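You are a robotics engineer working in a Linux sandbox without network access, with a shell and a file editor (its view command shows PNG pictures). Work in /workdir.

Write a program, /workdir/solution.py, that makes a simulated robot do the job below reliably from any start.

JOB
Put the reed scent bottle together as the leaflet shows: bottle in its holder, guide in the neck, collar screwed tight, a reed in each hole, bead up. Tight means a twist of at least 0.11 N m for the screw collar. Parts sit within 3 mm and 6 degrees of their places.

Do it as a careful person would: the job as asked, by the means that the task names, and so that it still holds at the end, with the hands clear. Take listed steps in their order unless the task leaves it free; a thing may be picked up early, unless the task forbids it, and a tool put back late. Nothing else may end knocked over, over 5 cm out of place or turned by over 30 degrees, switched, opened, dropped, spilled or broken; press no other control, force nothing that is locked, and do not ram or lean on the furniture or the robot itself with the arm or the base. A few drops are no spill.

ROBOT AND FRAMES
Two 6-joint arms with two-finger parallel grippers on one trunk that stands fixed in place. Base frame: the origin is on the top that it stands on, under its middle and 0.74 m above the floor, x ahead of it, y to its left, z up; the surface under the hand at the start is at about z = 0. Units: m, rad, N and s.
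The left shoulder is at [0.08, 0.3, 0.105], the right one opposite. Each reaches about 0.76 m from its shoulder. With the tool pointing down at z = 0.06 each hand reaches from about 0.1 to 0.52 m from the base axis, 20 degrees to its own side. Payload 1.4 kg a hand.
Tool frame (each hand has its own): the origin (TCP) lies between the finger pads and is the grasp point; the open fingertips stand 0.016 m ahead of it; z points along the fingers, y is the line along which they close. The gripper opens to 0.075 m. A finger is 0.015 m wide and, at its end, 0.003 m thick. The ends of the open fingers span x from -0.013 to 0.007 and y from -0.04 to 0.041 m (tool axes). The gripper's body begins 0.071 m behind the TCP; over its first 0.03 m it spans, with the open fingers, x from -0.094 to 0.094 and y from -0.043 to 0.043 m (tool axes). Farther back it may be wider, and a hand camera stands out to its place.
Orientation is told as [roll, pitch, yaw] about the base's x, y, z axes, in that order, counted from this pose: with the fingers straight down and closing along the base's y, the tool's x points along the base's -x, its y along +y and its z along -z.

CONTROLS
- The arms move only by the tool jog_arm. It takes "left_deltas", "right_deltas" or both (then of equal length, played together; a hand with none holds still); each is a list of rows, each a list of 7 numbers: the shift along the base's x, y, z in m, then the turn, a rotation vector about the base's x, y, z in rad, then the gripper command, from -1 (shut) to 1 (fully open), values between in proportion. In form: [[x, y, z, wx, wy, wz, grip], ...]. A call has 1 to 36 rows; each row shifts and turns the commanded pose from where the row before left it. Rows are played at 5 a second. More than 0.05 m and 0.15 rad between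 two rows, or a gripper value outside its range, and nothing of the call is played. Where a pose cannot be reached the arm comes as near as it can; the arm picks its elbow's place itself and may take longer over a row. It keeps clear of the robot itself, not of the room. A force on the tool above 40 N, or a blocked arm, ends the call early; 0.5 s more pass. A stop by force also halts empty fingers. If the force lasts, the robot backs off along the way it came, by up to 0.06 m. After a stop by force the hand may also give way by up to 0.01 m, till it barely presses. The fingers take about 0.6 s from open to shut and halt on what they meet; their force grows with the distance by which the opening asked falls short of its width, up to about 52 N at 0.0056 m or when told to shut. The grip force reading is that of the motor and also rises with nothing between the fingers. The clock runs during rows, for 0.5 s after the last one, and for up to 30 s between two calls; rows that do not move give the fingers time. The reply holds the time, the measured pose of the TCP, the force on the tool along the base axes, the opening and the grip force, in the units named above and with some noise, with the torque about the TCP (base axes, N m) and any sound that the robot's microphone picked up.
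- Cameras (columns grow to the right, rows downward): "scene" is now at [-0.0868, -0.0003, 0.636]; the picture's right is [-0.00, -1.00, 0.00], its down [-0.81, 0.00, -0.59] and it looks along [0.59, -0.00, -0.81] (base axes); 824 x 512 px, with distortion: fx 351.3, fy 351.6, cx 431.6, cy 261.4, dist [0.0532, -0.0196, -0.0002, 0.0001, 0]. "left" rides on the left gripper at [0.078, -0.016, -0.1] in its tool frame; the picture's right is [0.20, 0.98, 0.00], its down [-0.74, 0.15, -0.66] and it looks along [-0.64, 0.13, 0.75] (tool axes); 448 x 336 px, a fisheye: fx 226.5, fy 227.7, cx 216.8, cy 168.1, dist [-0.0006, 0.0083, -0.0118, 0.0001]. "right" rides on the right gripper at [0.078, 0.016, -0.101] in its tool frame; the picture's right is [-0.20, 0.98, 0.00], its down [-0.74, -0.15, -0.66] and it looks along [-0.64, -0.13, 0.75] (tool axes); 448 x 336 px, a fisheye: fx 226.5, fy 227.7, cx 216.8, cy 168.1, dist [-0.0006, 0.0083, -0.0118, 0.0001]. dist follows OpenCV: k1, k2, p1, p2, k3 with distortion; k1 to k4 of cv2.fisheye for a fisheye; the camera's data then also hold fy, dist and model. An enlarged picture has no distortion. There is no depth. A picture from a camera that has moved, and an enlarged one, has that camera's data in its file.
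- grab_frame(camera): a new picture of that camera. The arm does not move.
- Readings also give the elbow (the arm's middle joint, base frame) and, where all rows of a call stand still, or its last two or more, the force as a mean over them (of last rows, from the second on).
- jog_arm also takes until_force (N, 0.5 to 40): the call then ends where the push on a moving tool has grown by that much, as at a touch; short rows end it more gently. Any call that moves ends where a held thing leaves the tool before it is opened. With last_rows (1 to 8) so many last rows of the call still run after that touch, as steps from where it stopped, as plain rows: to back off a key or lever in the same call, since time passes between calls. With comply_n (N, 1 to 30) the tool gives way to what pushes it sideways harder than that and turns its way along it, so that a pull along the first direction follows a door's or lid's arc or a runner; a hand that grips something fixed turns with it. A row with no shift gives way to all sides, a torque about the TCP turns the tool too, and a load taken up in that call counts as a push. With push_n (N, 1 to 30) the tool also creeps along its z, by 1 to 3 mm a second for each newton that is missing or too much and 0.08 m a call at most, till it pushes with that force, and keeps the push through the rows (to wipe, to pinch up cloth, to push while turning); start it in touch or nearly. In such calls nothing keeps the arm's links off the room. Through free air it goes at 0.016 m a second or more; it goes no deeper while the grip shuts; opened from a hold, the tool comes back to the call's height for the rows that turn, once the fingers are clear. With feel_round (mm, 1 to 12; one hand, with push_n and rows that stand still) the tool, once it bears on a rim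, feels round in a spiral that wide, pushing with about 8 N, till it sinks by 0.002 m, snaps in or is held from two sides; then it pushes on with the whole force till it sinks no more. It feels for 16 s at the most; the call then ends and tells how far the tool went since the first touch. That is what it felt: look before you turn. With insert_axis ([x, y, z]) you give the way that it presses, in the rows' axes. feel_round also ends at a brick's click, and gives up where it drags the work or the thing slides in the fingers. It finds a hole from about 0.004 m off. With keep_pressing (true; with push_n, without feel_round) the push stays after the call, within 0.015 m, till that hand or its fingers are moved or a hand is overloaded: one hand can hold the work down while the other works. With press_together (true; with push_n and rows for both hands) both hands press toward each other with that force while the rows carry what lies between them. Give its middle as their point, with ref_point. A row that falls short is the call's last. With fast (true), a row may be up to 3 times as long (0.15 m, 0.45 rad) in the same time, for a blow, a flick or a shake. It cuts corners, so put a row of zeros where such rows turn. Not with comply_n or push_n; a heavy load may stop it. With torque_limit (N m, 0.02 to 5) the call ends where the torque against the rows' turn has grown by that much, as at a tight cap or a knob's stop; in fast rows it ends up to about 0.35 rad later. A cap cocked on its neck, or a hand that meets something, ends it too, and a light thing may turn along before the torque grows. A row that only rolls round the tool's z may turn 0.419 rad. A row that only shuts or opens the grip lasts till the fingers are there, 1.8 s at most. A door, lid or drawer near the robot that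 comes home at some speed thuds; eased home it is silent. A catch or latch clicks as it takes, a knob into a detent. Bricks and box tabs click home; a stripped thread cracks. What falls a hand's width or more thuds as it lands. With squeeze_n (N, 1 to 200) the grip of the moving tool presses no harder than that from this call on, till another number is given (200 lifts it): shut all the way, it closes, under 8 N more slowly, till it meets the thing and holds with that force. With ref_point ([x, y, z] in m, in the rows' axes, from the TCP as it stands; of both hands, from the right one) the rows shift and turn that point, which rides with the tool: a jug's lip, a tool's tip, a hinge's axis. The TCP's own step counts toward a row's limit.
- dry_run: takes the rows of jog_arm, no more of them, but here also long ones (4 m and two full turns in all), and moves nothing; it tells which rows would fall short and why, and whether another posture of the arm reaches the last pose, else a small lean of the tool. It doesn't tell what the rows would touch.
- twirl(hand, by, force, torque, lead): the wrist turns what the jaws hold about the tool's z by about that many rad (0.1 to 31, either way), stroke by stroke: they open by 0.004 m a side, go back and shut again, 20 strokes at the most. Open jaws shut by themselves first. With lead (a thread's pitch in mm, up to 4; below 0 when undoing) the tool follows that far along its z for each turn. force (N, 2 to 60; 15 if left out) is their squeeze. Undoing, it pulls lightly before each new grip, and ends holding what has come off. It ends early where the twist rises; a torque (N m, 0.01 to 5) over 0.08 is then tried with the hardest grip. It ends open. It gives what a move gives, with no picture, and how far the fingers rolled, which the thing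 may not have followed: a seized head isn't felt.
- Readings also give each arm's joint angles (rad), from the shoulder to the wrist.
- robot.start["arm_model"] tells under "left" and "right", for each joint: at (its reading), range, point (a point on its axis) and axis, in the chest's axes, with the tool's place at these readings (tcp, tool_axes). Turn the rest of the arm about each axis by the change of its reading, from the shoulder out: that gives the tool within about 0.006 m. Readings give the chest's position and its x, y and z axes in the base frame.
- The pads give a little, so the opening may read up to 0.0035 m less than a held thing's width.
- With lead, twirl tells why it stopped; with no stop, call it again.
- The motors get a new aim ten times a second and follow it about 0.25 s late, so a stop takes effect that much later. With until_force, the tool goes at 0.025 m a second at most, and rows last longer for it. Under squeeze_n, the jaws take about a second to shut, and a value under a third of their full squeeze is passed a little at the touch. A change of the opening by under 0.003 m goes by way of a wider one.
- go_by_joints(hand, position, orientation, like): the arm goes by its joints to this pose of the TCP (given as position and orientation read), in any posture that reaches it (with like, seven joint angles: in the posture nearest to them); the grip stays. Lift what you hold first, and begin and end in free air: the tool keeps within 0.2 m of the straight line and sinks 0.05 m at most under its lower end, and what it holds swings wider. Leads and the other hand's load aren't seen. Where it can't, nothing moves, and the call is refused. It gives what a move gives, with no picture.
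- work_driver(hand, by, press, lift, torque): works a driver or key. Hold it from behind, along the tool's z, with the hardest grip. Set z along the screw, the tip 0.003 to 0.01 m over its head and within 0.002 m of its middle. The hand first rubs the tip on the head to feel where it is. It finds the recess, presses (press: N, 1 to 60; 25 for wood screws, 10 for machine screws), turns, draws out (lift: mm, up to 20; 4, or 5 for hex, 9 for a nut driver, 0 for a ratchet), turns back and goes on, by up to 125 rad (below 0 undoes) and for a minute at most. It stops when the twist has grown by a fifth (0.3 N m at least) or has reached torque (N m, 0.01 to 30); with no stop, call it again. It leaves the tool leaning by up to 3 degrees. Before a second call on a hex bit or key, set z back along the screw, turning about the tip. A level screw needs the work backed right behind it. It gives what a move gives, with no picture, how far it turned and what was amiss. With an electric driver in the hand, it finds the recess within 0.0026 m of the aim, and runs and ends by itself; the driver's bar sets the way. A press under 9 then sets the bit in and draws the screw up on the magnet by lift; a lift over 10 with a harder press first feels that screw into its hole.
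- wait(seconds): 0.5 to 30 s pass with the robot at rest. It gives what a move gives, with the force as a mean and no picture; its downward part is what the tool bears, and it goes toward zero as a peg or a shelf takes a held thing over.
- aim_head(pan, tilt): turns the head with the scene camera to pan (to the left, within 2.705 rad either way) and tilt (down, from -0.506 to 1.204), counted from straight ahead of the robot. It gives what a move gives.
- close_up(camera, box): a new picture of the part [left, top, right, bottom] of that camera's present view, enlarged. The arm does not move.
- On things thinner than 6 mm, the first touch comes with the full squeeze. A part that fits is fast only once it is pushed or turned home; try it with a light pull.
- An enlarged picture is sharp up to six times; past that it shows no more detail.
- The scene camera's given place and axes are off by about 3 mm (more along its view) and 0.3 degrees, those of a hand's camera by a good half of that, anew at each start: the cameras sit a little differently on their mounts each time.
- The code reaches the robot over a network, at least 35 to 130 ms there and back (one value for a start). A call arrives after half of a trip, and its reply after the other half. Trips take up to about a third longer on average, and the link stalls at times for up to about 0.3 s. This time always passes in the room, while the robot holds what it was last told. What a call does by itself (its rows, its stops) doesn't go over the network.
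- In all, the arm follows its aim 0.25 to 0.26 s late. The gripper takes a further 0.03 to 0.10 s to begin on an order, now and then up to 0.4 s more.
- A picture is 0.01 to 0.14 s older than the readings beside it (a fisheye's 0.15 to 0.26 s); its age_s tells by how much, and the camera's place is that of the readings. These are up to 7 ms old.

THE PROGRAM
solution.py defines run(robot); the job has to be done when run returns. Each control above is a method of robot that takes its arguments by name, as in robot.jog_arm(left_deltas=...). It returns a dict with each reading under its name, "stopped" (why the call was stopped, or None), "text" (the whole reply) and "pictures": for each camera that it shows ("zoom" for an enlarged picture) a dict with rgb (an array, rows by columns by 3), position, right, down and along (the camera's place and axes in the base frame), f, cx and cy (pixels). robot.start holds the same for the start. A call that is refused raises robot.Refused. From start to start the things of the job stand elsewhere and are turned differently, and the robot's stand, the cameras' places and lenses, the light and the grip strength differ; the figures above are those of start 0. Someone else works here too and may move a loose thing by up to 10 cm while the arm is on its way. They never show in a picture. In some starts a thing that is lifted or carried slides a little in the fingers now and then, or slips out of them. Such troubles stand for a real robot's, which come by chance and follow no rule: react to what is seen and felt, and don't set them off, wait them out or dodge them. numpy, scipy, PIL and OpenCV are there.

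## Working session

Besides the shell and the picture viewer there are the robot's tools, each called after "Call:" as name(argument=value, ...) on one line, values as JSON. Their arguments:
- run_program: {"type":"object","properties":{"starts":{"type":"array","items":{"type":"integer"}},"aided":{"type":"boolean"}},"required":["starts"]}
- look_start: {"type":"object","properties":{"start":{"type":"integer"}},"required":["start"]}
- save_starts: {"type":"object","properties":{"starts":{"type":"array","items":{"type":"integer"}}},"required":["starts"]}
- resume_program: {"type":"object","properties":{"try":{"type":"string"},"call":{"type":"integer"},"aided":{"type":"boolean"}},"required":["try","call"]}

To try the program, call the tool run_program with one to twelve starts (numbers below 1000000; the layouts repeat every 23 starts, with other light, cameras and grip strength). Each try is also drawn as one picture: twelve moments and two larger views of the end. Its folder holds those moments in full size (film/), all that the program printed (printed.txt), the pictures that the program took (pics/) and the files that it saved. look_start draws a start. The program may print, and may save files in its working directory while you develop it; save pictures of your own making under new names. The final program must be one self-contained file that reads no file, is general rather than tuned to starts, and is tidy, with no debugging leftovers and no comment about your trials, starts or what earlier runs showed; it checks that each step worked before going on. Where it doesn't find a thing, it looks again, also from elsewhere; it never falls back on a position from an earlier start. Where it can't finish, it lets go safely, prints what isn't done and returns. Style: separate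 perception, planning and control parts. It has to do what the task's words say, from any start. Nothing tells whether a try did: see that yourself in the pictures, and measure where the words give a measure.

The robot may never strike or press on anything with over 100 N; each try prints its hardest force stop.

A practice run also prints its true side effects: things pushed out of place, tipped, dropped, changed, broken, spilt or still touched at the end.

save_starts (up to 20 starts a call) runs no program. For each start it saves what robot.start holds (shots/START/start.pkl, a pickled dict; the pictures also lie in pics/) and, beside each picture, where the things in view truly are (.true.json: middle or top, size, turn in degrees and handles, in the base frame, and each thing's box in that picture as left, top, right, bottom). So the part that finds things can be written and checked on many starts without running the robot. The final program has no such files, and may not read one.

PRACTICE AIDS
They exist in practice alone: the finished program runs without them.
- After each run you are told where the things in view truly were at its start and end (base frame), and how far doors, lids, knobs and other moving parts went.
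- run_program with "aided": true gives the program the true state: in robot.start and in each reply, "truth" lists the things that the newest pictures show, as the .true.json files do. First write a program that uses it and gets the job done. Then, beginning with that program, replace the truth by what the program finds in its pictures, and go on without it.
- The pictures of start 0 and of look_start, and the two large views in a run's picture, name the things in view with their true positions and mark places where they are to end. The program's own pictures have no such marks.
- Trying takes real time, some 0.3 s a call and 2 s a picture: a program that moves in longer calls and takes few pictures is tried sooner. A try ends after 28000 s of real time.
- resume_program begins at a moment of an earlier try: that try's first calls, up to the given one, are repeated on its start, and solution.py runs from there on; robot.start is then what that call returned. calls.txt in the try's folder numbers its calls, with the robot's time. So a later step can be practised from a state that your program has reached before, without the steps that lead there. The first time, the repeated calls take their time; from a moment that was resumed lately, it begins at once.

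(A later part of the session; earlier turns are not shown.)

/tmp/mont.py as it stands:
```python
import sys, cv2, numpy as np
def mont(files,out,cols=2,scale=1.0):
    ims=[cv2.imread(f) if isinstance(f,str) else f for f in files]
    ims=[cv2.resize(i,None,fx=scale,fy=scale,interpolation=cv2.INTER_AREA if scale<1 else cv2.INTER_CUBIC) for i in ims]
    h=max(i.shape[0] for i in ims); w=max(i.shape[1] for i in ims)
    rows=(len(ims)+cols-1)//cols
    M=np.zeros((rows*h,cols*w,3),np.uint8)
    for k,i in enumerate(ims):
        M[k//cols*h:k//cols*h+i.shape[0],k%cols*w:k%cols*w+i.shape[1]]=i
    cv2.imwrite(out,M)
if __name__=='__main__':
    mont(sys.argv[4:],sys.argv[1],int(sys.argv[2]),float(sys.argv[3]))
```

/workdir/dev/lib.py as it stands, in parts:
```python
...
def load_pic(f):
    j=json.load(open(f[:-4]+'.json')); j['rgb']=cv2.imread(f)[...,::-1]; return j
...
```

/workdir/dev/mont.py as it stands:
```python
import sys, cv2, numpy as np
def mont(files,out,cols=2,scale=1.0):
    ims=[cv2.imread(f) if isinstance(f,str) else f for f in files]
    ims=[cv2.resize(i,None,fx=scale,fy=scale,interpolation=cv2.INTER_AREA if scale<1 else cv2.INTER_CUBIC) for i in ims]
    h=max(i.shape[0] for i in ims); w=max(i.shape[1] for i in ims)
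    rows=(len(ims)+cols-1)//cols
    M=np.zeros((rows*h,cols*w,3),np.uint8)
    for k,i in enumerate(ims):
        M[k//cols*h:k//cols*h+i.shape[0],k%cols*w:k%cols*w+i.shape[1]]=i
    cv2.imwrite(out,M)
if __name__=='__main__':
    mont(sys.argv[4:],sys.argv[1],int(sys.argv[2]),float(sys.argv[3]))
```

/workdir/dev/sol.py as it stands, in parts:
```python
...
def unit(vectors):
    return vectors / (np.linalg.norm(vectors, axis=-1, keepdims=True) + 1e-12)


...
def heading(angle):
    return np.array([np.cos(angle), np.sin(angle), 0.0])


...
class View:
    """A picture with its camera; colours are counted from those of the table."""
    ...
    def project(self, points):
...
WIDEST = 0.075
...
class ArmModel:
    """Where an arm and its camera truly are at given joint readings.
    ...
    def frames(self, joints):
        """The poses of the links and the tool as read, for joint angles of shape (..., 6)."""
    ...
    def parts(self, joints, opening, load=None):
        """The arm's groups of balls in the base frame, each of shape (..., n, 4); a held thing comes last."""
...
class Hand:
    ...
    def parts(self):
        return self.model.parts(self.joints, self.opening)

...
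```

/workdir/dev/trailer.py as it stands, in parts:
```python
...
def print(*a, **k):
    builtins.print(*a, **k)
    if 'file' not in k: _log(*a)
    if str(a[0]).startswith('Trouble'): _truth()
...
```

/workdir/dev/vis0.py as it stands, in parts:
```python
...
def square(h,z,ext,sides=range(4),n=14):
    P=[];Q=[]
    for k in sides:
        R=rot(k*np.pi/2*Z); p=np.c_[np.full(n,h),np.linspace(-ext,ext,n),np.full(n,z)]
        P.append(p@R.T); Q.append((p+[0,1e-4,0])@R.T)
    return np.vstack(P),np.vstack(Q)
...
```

View /tmp/m.png

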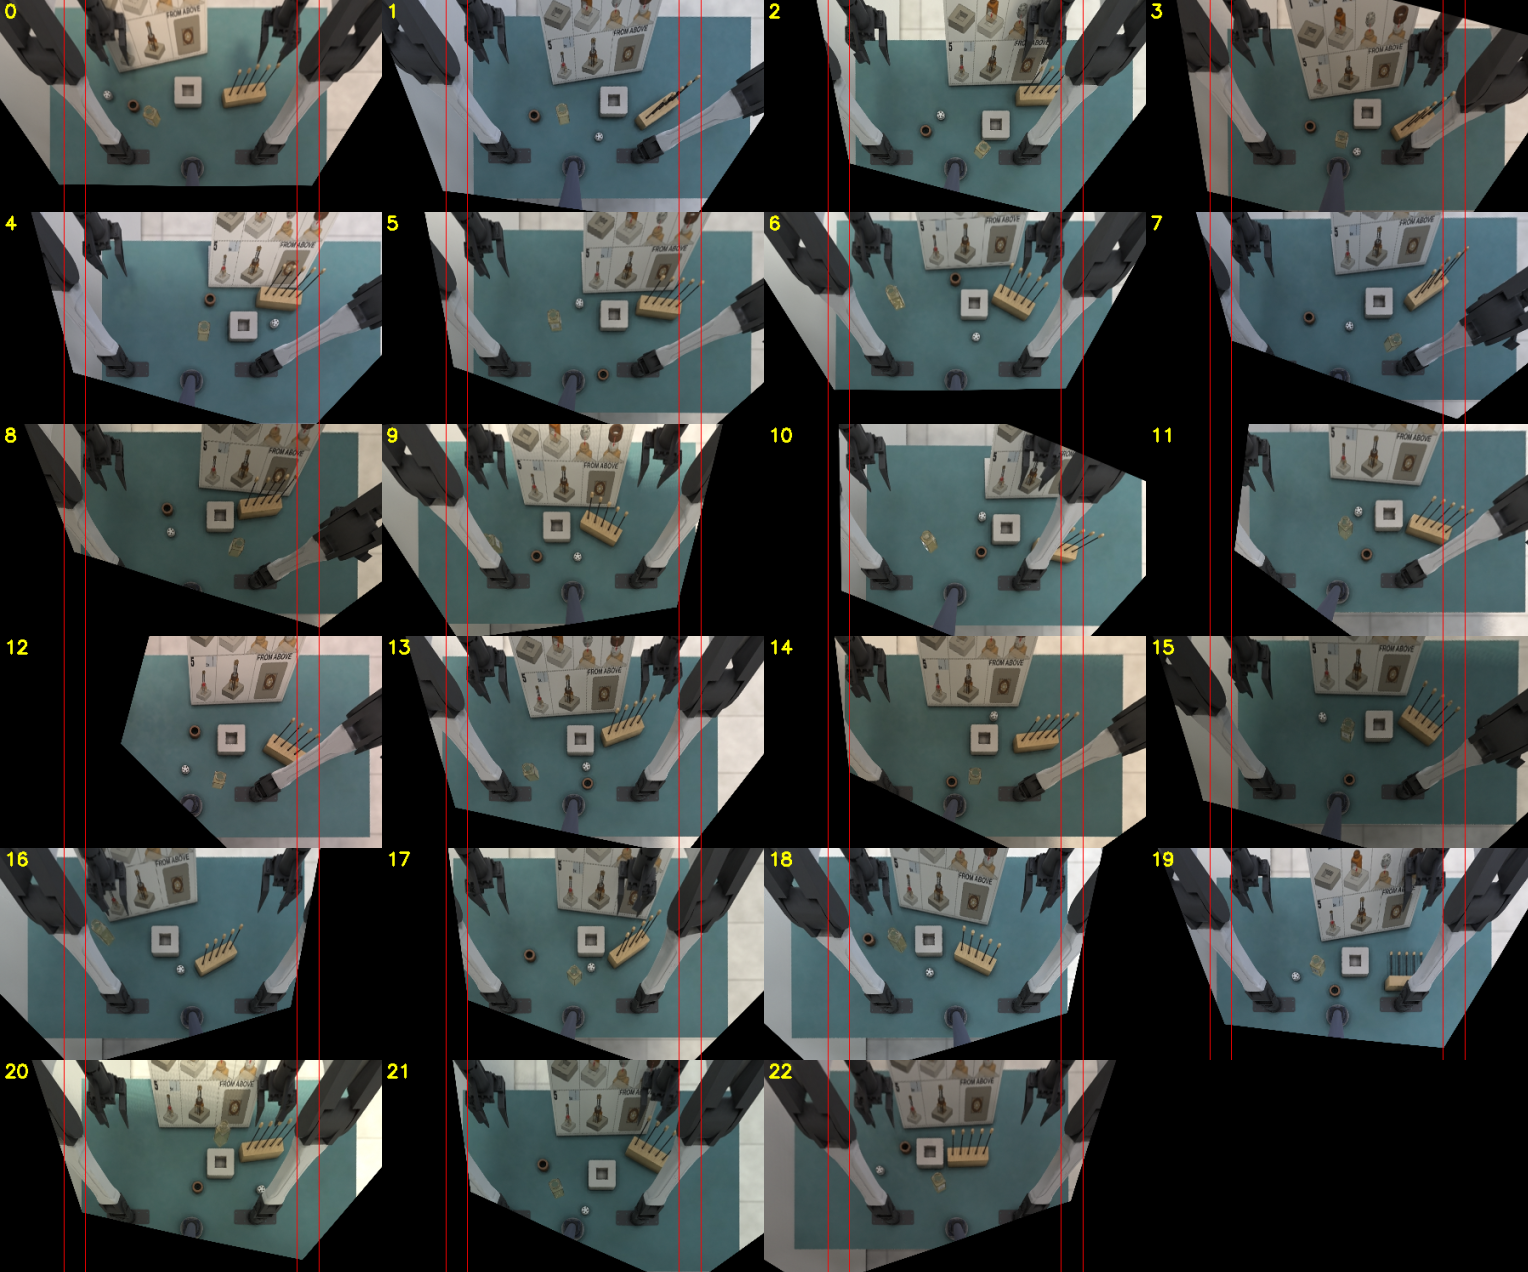

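```bash
cd /workdir/runs; for s in 46 57 61 67; do echo "== $s"; awk '/\] pick right|\] pick left/{p++} p==1' 023_start$s/log.txt | grep -v "line_up" | grep -E "bottle_measure|seen at|Trouble|truth|grip width|in_place" | sed 's/sd \[.*//; s/; guide.*//; s/; reed.*//' | cut -c1-130 | head -16; done; for s in 59 67; do grep -B4 "Trouble: proud" 023_start$s/log.txt | sed 's/sd \[.*//' | cut -c1-140; done
```

```text
== 46
[32 64s]   grip width 49.8 force 41.3
[34 67s]   fit 017_bottle_measure_load q 0.76 n 63 [ 0.4  0.5  0.1  0.3  0.6 -3.9] 
[34 67s]   fit 018_bottle_measure_load q 0.77 n 64 [ 0.5  0.5  0.1  0.2  2.5 -2.6] 
[36 72s]   fit 020_bottle_measure_load q 0.46 n 38 [ 0.1  0.4 -0.3  0.9  0.3 -2.8] 
[36 72s]   fit 021_bottle_measure_load q 0.68 n 56 [ 1.3  0.3 -2.2  0.7  9.2 -3.6] 
[38 75s]   fit 023_bottle_measure_load q 0.59 n 49 [-0.2  0.1  0.  -0.8 -2.1 -2.3] 
[38 75s]   fit 024_bottle_measure_load q 0.71 n 58 [-0.2  0.1 -0.1 -0.1 26.2 -0.9] 
[42 80s]   fit 026_bottle_measure_load q 0.60 n 50 [-0.1  0.2  0.2 -1.7 -1.5 -2.3] 
[42 80s]   fit 027_bottle_measure_load q 0.62 n 51 [-0.2  0.2  0.3 -1.3 -5.1 -3.1] 
[46 88s]   fit 029_bottle_measure_load q 0.55 n 46 [-0.3  0.3 -0.1 -1.8 -3.   0. ] 
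[46 88s]   fit 030_bottle_measure_load q 0.52 n 43 [  0.9   0.1   0.2  -4.8 -98.2   1.4] 
[46 88s] seen at [-0.1 -1.9  4.6]
[46 88s] Trouble: the bottle did not go home.
[46 88s]    truth bottle [0.349, 0.02, 0.063] -90.0 2
[55 110s]   fit 032_bottle_height_in_place q 0.26 n 20 [ -0.3  -1.2  -6.7 -12.2   3.9  55.5] 
[57 110s]   fit 035_collar_height_in_place q 0.01 n 1 [ 0.1  0.   3.7 -1.3  3.7  0. ] 
== 57
[30 60s]   grip width 49.8 force 43.9
[32 63s]   fit 017_bottle_measure_load q 0.90 n 72 [-1.1 -0.4  0.   1.8 -4.7  2.2] 
[32 63s]   fit 018_bottle_measure_load q 0.93 n 74 [-1.2 -0.1 -0.3 -2.9 -8.9  3.3] 
[34 70s]   fit 020_bottle_measure_load q 0.56 n 45 [-0.2 -1.5 -0.1 -4.5  0.7  6.1] 
[34 70s]   fit 021_bottle_measure_load q 0.64 n 54 [  0.6  -1.3  -4.7  -1.2 -19.8   6.2] 
[36 73s]   fit 023_bottle_measure_load q 0.58 n 47 [ 0.1 -1.1 -0.  -0.9 -1.2  3.1] 
[36 73s]   fit 024_bottle_measure_load q 0.51 n 43 [  0.7  -1.   -4.    1.5 -25.1   2.2] 
[42 81s]   fit 026_bottle_measure_load q 0.59 n 47 [ 0.1 -1.  -0.3 -1.3 -2.6  3.4] 
[42 81s]   fit 027_bottle_measure_load q 0.56 n 48 [  0.8  -0.9  -4.1   2.9 -24.9   2.2] 
[47 87s]   fit 029_bottle_measure_load q 0.51 n 41 [ 0.4 -0.9  0.   0.9 -3.1  3.5] 
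[47 87s]   fit 030_bottle_measure_load q 0.56 n 47 [  0.9  -0.9  -3.7   3.8 -28.3   1.1] 
[51 96s]   fit 032_bottle_measure_load q 0.44 n 35 [-0.  -0.9  0.2 -4.5  0.6  1.7] 
[51 96s]   fit 033_bottle_measure_load q 0.38 n 32 [ 0.3 -0.8 -4.8 -1.7 -7.7  2.8] 
[51 96s] seen at [ 1.4 -0.1  5. ]
[51 96s] Trouble: the bottle did not go home.
[51 96s]    truth bottle [0.349, -0.231, 0.057] -90.0 2
== 61
[36 87s]   grip width 49.5 force 46.8
[38 90s]   fit 025_bottle_measure_load q 0.64 n 52 [-0.3 -0.5 -0.1 -0.2 -1.6 -1.3] 
[38 90s]   fit 026_bottle_measure_load q 0.70 n 57 [-0.4 -0.7  0.   3.5 -3.  -0.3] 
[40 95s]   fit 028_bottle_measure_load q 0.51 n 42 [-0.2 -0.7 -0.6 -3.6  1.3  6.1] 
[40 95s]   fit 029_bottle_measure_load q 0.48 n 40 [ 1.8 -0.5 -4.1  1.3 12.7  3.7] 
[42 98s]   fit 031_bottle_measure_load q 0.43 n 35 [-0.  -0.5 -0.4 -2.6  1.5  7.1] 
[42 98s]   fit 032_bottle_measure_load q 0.33 n 28 [ 2.5 -0.3 -4.5  1.6 20.1  3.6] 
[45 104s]   fit 034_bottle_measure_load q 0.25 n 20 [ 0.6 -0.9 -0.3 -2.2 -0.   3.3] 
[45 104s]   fit 035_bottle_measure_load q 0.44 n 28 [  1.2  -0.9   9.4   1.7 -29.6  -1.8] 
[45 104s] Trouble: the bottle is not in the fingers as it was.
[45 104s]    truth bottle [0.348, -0.18, 0.057] -180.0 2
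[54 127s]   fit 037_bottle_height_in_place q 0.08 n 6 [-0.1  0.1 -5.5  1.2 -4.6 -3.1] 
[56 127s]   fit 040_collar_height_in_place q 0.02 n 4 [-0.1 -0.1 -1.  -1.8 -0.8 -0. ] 
== 67
[68 148s]   grip width 49.6 force 44.7
[70 151s]   fit 031_bottle_measure_load q 0.68 n 56 [-0.4  0.1 -0.4  3.2  3.1  1.1] 
[70 151s]   fit 032_bottle_measure_load q 0.68 n 56 [-0.4  0.1 -0.4  5.   3.6  1.4] 
[72 158s]   fit 034_bottle_measure_load q 0.51 n 42 [ 0.4 -0.1  0.3  3.9 -3.3 -0.6] 
[72 158s]   fit 035_bottle_measure_load q 0.57 n 46 [ 1.8 -1.2 -0.6 -0.9 28.8  7.1] 
[74 160s]   fit 037_bottle_measure_load q 0.49 n 40 [ 0.3 -0.2  0.4  3.3 -3.5 -2.2] 
[74 160s]   fit 038_bottle_measure_load q 0.60 n 48 [ 1.9 -1.2 -2.  -0.6  8.4  7. ] 
[77 165s]   fit 040_bottle_measure_load q 0.41 n 34 [-0.   0.2 -0.2  5.1 -2.4 -3.4] 
[77 165s]   fit 041_bottle_measure_load q 0.80 n 48 [  2.6  -1.3  12.    1.7 -17.8   0.6] 
[77 165s] seen at [ 2.7 -1.5 11.8]
[77 165s] Trouble: the bottle did not go home.
[77 165s]    truth bottle [0.249, -0.131, 0.056] 90.0 0
[87 193s]   fit 043_bottle_height_in_place q 0.10 n 8 [ 0.  -0.1  3.8 22.8 -3.3 21.1] 
[89 193s]   fit 046_collar_height_in_place q 0.09 n 15 [-0.1  0.1 -1.5 -6.   7.5 -0.2] 
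[307 653s]   guide q 0.95 [ -0.1   0.1  -0.   -0.    0.  -13.6]
[307 653s]   guide q 0.89 [ 1.9  0.4 -0.4  0.   0.   1.8]
[307 653s]   stem 130_stem_look_at_hole q 0.52 n 16 [-0.  -0.4  0.   1.6 -0.1  0. ] 
[307 653s]   stem 131_stem_look_at_hole q 1.00 n 30 [-0.1  0.   0.  -0.2 -1.1  0. ] 
[307 653s] Trouble: proud
[386 756s]   guide q 0.90 [  0.4   0.    0.   -0.1  -0.1 -62.2]
[386 756s]   guide q 0.89 [ 0.8  0.1  0.1 -0.2 -0.   6.6]
[386 756s]   stem 167_stem_look_at_hole q 0.56 n 18 [-0.  -0.1  0.  12.8 -5.1  0. ] 
[386 756s]   stem 168_stem_look_at_hole q 1.00 n 31 [ 0.2 -0.1  0.   1.6  4.7  0. ] 
[386 756s] Trouble: proud
--
[392 768s]   guide q 0.89 [ 0.   0.   0.  -0.  -0.1  0.7]
[392 768s]   guide q 0.92 [ 0.8  0.1  0.1 -0.2 -0.   4.7]
[392 768s]   stem 169_stem_look_at_hole q 0.56 n 18 [-0.  -0.1  0.  14.9 -6.   0. ] 
[392 768s]   stem 170_stem_look_at_hole q 1.00 n 31 [ 0.2 -0.1  0.   1.6  4.7  0. ] 
[392 768s] Trouble: proud
--
[398 776s]   guide q 0.90 [-0.   0.   0.  -0.  -0.1  1.6]
[398 776s]   guide q 0.90 [ 0.9  0.1  0.1 -0.2 -0.   3.2]
[398 776s]   stem 171_stem_look_at_hole q 0.56 n 18 [-0.  -0.1  0.  14.9 -6.   0. ] 
[398 776s]   stem 172_stem_look_at_hole q 1.00 n 31 [ 0.2 -0.1  0.   1.6  4.7  0. ] 
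[398 776s] Trouble: proud
```

```bash
cd /workdir/dev; cp -r ../src src_023; cat > t37.py <<'E'
from lib import *
def table_sides(view):
    """The least and the greatest y that the table reaches."""
    grid, is_table = table_maps(view, [np.abs(view.channels[..., 1:3]).max(2) < 0.1], None, 0.0, 0.005)
    sides = grid[0, is_table.sum(0) > 8, 1]
    return sides.min(initial=-0.4), sides.max(initial=0.4)
def table_maps(view, images, leaflet, height, cell):
    grid = np.dstack([*np.meshgrid(np.arange(-0.08, 0.66, cell), np.arange(-0.9, 0.9, cell), indexing='ij')])
    grid = np.dstack([grid, np.full(grid.shape[:2], height)])
    pixels = np.float32(view.project(grid))
    blocked = view.hidden.copy()
    return grid, *(cv2.remap(np.float32(image * (blocked == 0)), pixels[..., 0], pixels[..., 1], cv2.INTER_LINEAR) for image in images)
for d in sorted(glob.glob('/workdir/runs/02[0-3]*')+glob.glob('/workdir/runs/019*'),key=lambda d:int(d.split('start')[1])%23):
    fs=sorted(glob.glob(d+'/pics/*scene.png'))
    if len(fs)<2: continue
    print(int(d.split('start')[1])%23,d[14:],np.array(table_sides(View(load_pic(fs[1])))),end='; ')
print()
m=ArmModel(-1); eye=np.array([-.087,0,.636])
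pts=np.array([[x,y,z] for x in np.arange(.08,.46,.02) for y in np.arange(-.56,-.1,.02) for z in (.03,.15)])
pts=pts[np.hypot(pts[:,0]-.06,pts[:,1]+.3)>.12]
def cov(j):
    balls=np.vstack(m.parts(np.array(j,float),WIDEST)); s=unit(pts-eye); al=s@(balls[:,:3]-eye).T
    be=np.sqrt(np.maximum(np.square(balls[:,:3]-eye).sum(1)-al**2,0)); return (be<balls[:,3]+.012).any(1)
base=cov([-.8,-.3,1.35,1.3,0,0]); print('park',base.mean())
for sw in (-.6,-.3,0,.2,.35,1.4,1.7,2,2.4):
  for sh in (-.7,-.3,0,.3):
    j=[-sw,sh,1.05-sh,1.3,0,0]; b=np.vstack(m.parts(np.array(j,float),WIDEST))
    print('%.1f/%.1f: %.2f (y %.2f x %.2f..%.2f)'%(sw,sh,(base&cov(j)).mean(),(b[:,1]-b[:,3]).min(),(b[:,0]-b[:,3]).min(),(b[:,0]+b[:,3]).max()),end='  ')
  print()
E
python3 t37.py
```

```text
0 023_start46 [-0.63  0.67]; 0 020_start0 [-0.63  0.67]; 0 019_start0 [-0.63  0.67]; 1 021_start1 [-0.82  0.47]; 1 019_start1 [-0.82  0.47]; 2 023_start48 [-0.83  0.46]; 3 021_start3 [-0.78  0.52]; 3 019_start3 [-0.78  0.52]; 4 022_start4 [-0.89  0.42]; 4 021_start4 [-0.89  0.42]; 5 023_start51 [-0.81  0.47]; 6 023_start52 [-0.72  0.57]; 6 020_start6 [-0.73  0.56]; 6 019_start6 [-0.73  0.56]; 7 023_start53 [-0.82  0.47]; 8 021_start8 [-0.78  0.52]; 8 019_start8 [-0.78  0.52]; 9 021_start9 [-0.57  0.73]; 9 019_start9 [-0.57  0.73]; 10 021_start10 [-0.87  0.42]; 11 023_start57 [-0.88  0.42]; 12 023_start58 [-0.82  0.48]; 13 023_start59 [-0.68  0.62]; 14 021_start14 [-0.78  0.52]; 14 019_start14 [-0.78  0.52]; 15 023_start61 [-0.82  0.46]; 16 021_start16 [-0.52  0.77]; 17 023_start63 [-0.72  0.58]; 18 023_start64 [-0.53  0.77]; 19 022_start19 [-0.72  0.57]; 19 019_start19 [-0.72  0.57]; 20 021_start20 [-0.77  0.52]; 21 023_start67 [-0.79  0.52]; 22 021_start22 [-0.52  0.76]; 
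park 0.20270270270270271
-0.6/-0.7: 0.05 (y -0.44 x -0.12..0.24)  -0.6/-0.3: 0.12 (y -0.38 x -0.04..0.32)  -0.6/0.0: 0.18 (y -0.35 x 0.01..0.38)  -0.6/0.3: 0.07 (y -0.35 x 0.01..0.45)  
-0.3/-0.7: 0.04 (y -0.40 x -0.14..0.25)  -0.3/-0.3: 0.12 (y -0.37 x -0.05..0.34)  -0.3/0.0: 0.18 (y -0.35 x 0.01..0.42)  -0.3/0.3: 0.08 (y -0.35 x 0.01..0.49)  
0.0/-0.7: 0.05 (y -0.36 x -0.14..0.25)  0.0/-0.3: 0.12 (y -0.36 x -0.05..0.34)  0.0/0.0: 0.18 (y -0.36 x 0.01..0.42)  0.0/0.3: 0.10 (y -0.36 x 0.01..0.50)  
0.2/-0.7: 0.06 (y -0.39 x -0.14..0.25)  0.2/-0.3: 0.13 (y -0.41 x -0.05..0.34)  0.2/0.0: 0.18 (y -0.43 x 0.01..0.42)  0.2/0.3: 0.12 (y -0.44 x 0.01..0.50)  
0.3/-0.7: 0.08 (y -0.42 x -0.13..0.25)  0.3/-0.3: 0.15 (y -0.45 x -0.05..0.34)  0.3/0.0: 0.19 (y -0.47 x 0.01..0.41)  0.3/0.3: 0.13 (y -0.50 x 0.01..0.49)  
1.4/-0.7: 0.18 (y -0.49 x -0.02..0.15)  1.4/-0.3: 0.20 (y -0.58 x -0.00..0.16)  1.4/0.0: 0.18 (y -0.66 x 0.01..0.18)  1.4/0.3: 0.14 (y -0.74 x 0.01..0.19)  
1.7/-0.7: 0.13 (y -0.49 x -0.02..0.13)  1.7/-0.3: 0.19 (y -0.58 x -0.03..0.12)  1.7/0.0: 0.17 (y -0.66 x -0.04..0.11)  1.7/0.3: 0.11 (y -0.74 x -0.05..0.11)  
2.0/-0.7: 0.08 (y -0.49 x -0.07..0.17)  2.0/-0.3: 0.17 (y -0.57 x -0.11..0.14)  2.0/0.0: 0.16 (y -0.65 x -0.14..0.11)  2.0/0.3: 0.09 (y -0.72 x -0.17..0.11)  
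2.4/-0.7: 0.05 (y -0.46 x -0.11..0.22)  2.4/-0.3: 0.15 (y -0.53 x -0.18..0.15)  2.4/0.0: 0.15 (y -0.58 x -0.24..0.11)  2.4/0.3: 0.06 (y -0.63 x -0.30..0.11)  
```

```bash
cd /workdir/dev; cat > t38.py <<'E'
from lib import *
m=ArmModel(-1); eye=np.array([-.087,0,.636])
pts=np.array([[x,y,z] for x in np.arange(.08,.46,.02) for y in np.arange(-.56,-.1,.02) for z in (.03,.15)])
pts=pts[np.hypot(pts[:,0]-.06,pts[:,1]+.3)>.12]
def cov(j):
    balls=np.vstack(m.parts(np.array(j,float),WIDEST)); s=unit(pts-eye); al=s@(balls[:,:3]-eye).T
    be=np.sqrt(np.maximum(np.square(balls[:,:3]-eye).sum(1)-al**2,0)); return (be<balls[:,3]+.012).any(1)
base=cov([-.8,-.3,1.35,1.3,0,0]); C=[]
for sw,sh,el,wr in itertools.product((-.9,-.6,-.3,0,.3,1.7,2,2.3),(-1.1,-.9,-.7,-.5,0,.3,.5),np.arange(.5,2.3,.15),(.7,1.0,1.3)):
    j=np.array([-sw,sh,el,wr,0,0]); F=m.frames(j); r=(F[5,:3,3]-m.base)@heading(j[0]); b=np.vstack(m.parts(j,WIDEST)); h=np.vstack(m.parts(j,WIDEST)[5:])
    if r>.11 and (h[:,2]-h[:,3]).min()>.27 and (b[:,1]-b[:,3]).min()>-.72 and (b[:,0]-b[:,3]).min()>-.2 and abs(sh+el+wr-2.35)<.3: C.append((j,cov(j),r,F[6,:3,3]))
C.sort(key=lambda c:(c[1]&base).sum())
for c in C[:6]: print(c[0],(c[1]&base).mean(),c[2],c[3])
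for c in [c for c in C if abs(c[0][0])<.4][:4]: print(' ',c[0],(c[1]&base).mean(),c[2],c[3])
for c in [c for c in C if c[0][0]<-1][:4]: print(' ',c[0],(c[1]&base).mean(),c[2],c[3])
a=cov([.3,-.7,1.85,1.0,0,0]); b=cov([-2.0,.3,.8,1.3,0,0]); print((a&base).mean(),(a&b&base).mean())
j=np.array([-.8,-.3,1.35,1.3,0,0]); F=m.frames(j); print((F[5,:3,3]-m.base)@heading(j[0]))
E
python3 t38.py
```

```text
[0.9 0.5 0.5 1.3 0.  0. ] 0.006142506142506142 0.3754927808184331 [0.35 0.07 0.33]
[0.9  0.5  0.65 1.   0.   0.  ] 0.006142506142506142 0.4076167716213766 [0.38 0.11 0.32]
[0.6 0.5 0.5 1.3 0.  0. ] 0.011056511056511056 0.3754927808184332 [ 0.45 -0.03  0.33]
[0.6  0.5  0.65 1.   0.   0.  ] 0.011056511056511056 0.4076167716213766 [ 0.49 -0.    0.32]
[0.3 0.5 0.5 1.3 0.  0. ] 0.025798525798525797 0.37549278081843307 [ 0.51 -0.16  0.33]
[0.3  0.5  0.65 1.   0.   0.  ] 0.025798525798525797 0.40761677162137655 [ 0.56 -0.15  0.32]
  [0.3 0.5 0.5 1.3 0.  0. ] 0.025798525798525797 0.37549278081843307 [ 0.51 -0.16  0.33]
  [0.3  0.5  0.65 1.   0.   0.  ] 0.025798525798525797 0.40761677162137655 [ 0.56 -0.15  0.32]
  [ 0.3  -0.5   1.55  1.    0.    0.  ] 0.052825552825552825 0.1417609004843907 [ 0.32 -0.22  0.36]
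  [ 0.3  -0.5   1.55  1.3   0.    0.  ] 0.052825552825552825 0.1287451133120434 [ 0.27 -0.24  0.31]
  [-2.   0.3  0.5  1.3  0.   0. ] 0.085995085995086 0.29584466740016346 [-0.11 -0.68  0.41]
  [-2.    0.3   0.65  1.3   0.    0.  ] 0.085995085995086 0.31998056443386336 [-0.12 -0.68  0.36]
  [-2.   0.3  0.8  1.3  0.   0. ] 0.085995085995086 0.3391316458488958 [-0.11 -0.68  0.31]
  [-2.3  -0.5   1.55  1.    0.    0.  ] 0.08845208845208845 0.14176090048439066 [-0.12 -0.5   0.36]
0.04176904176904177 0.030712530712530713
0.1772961209449593
```

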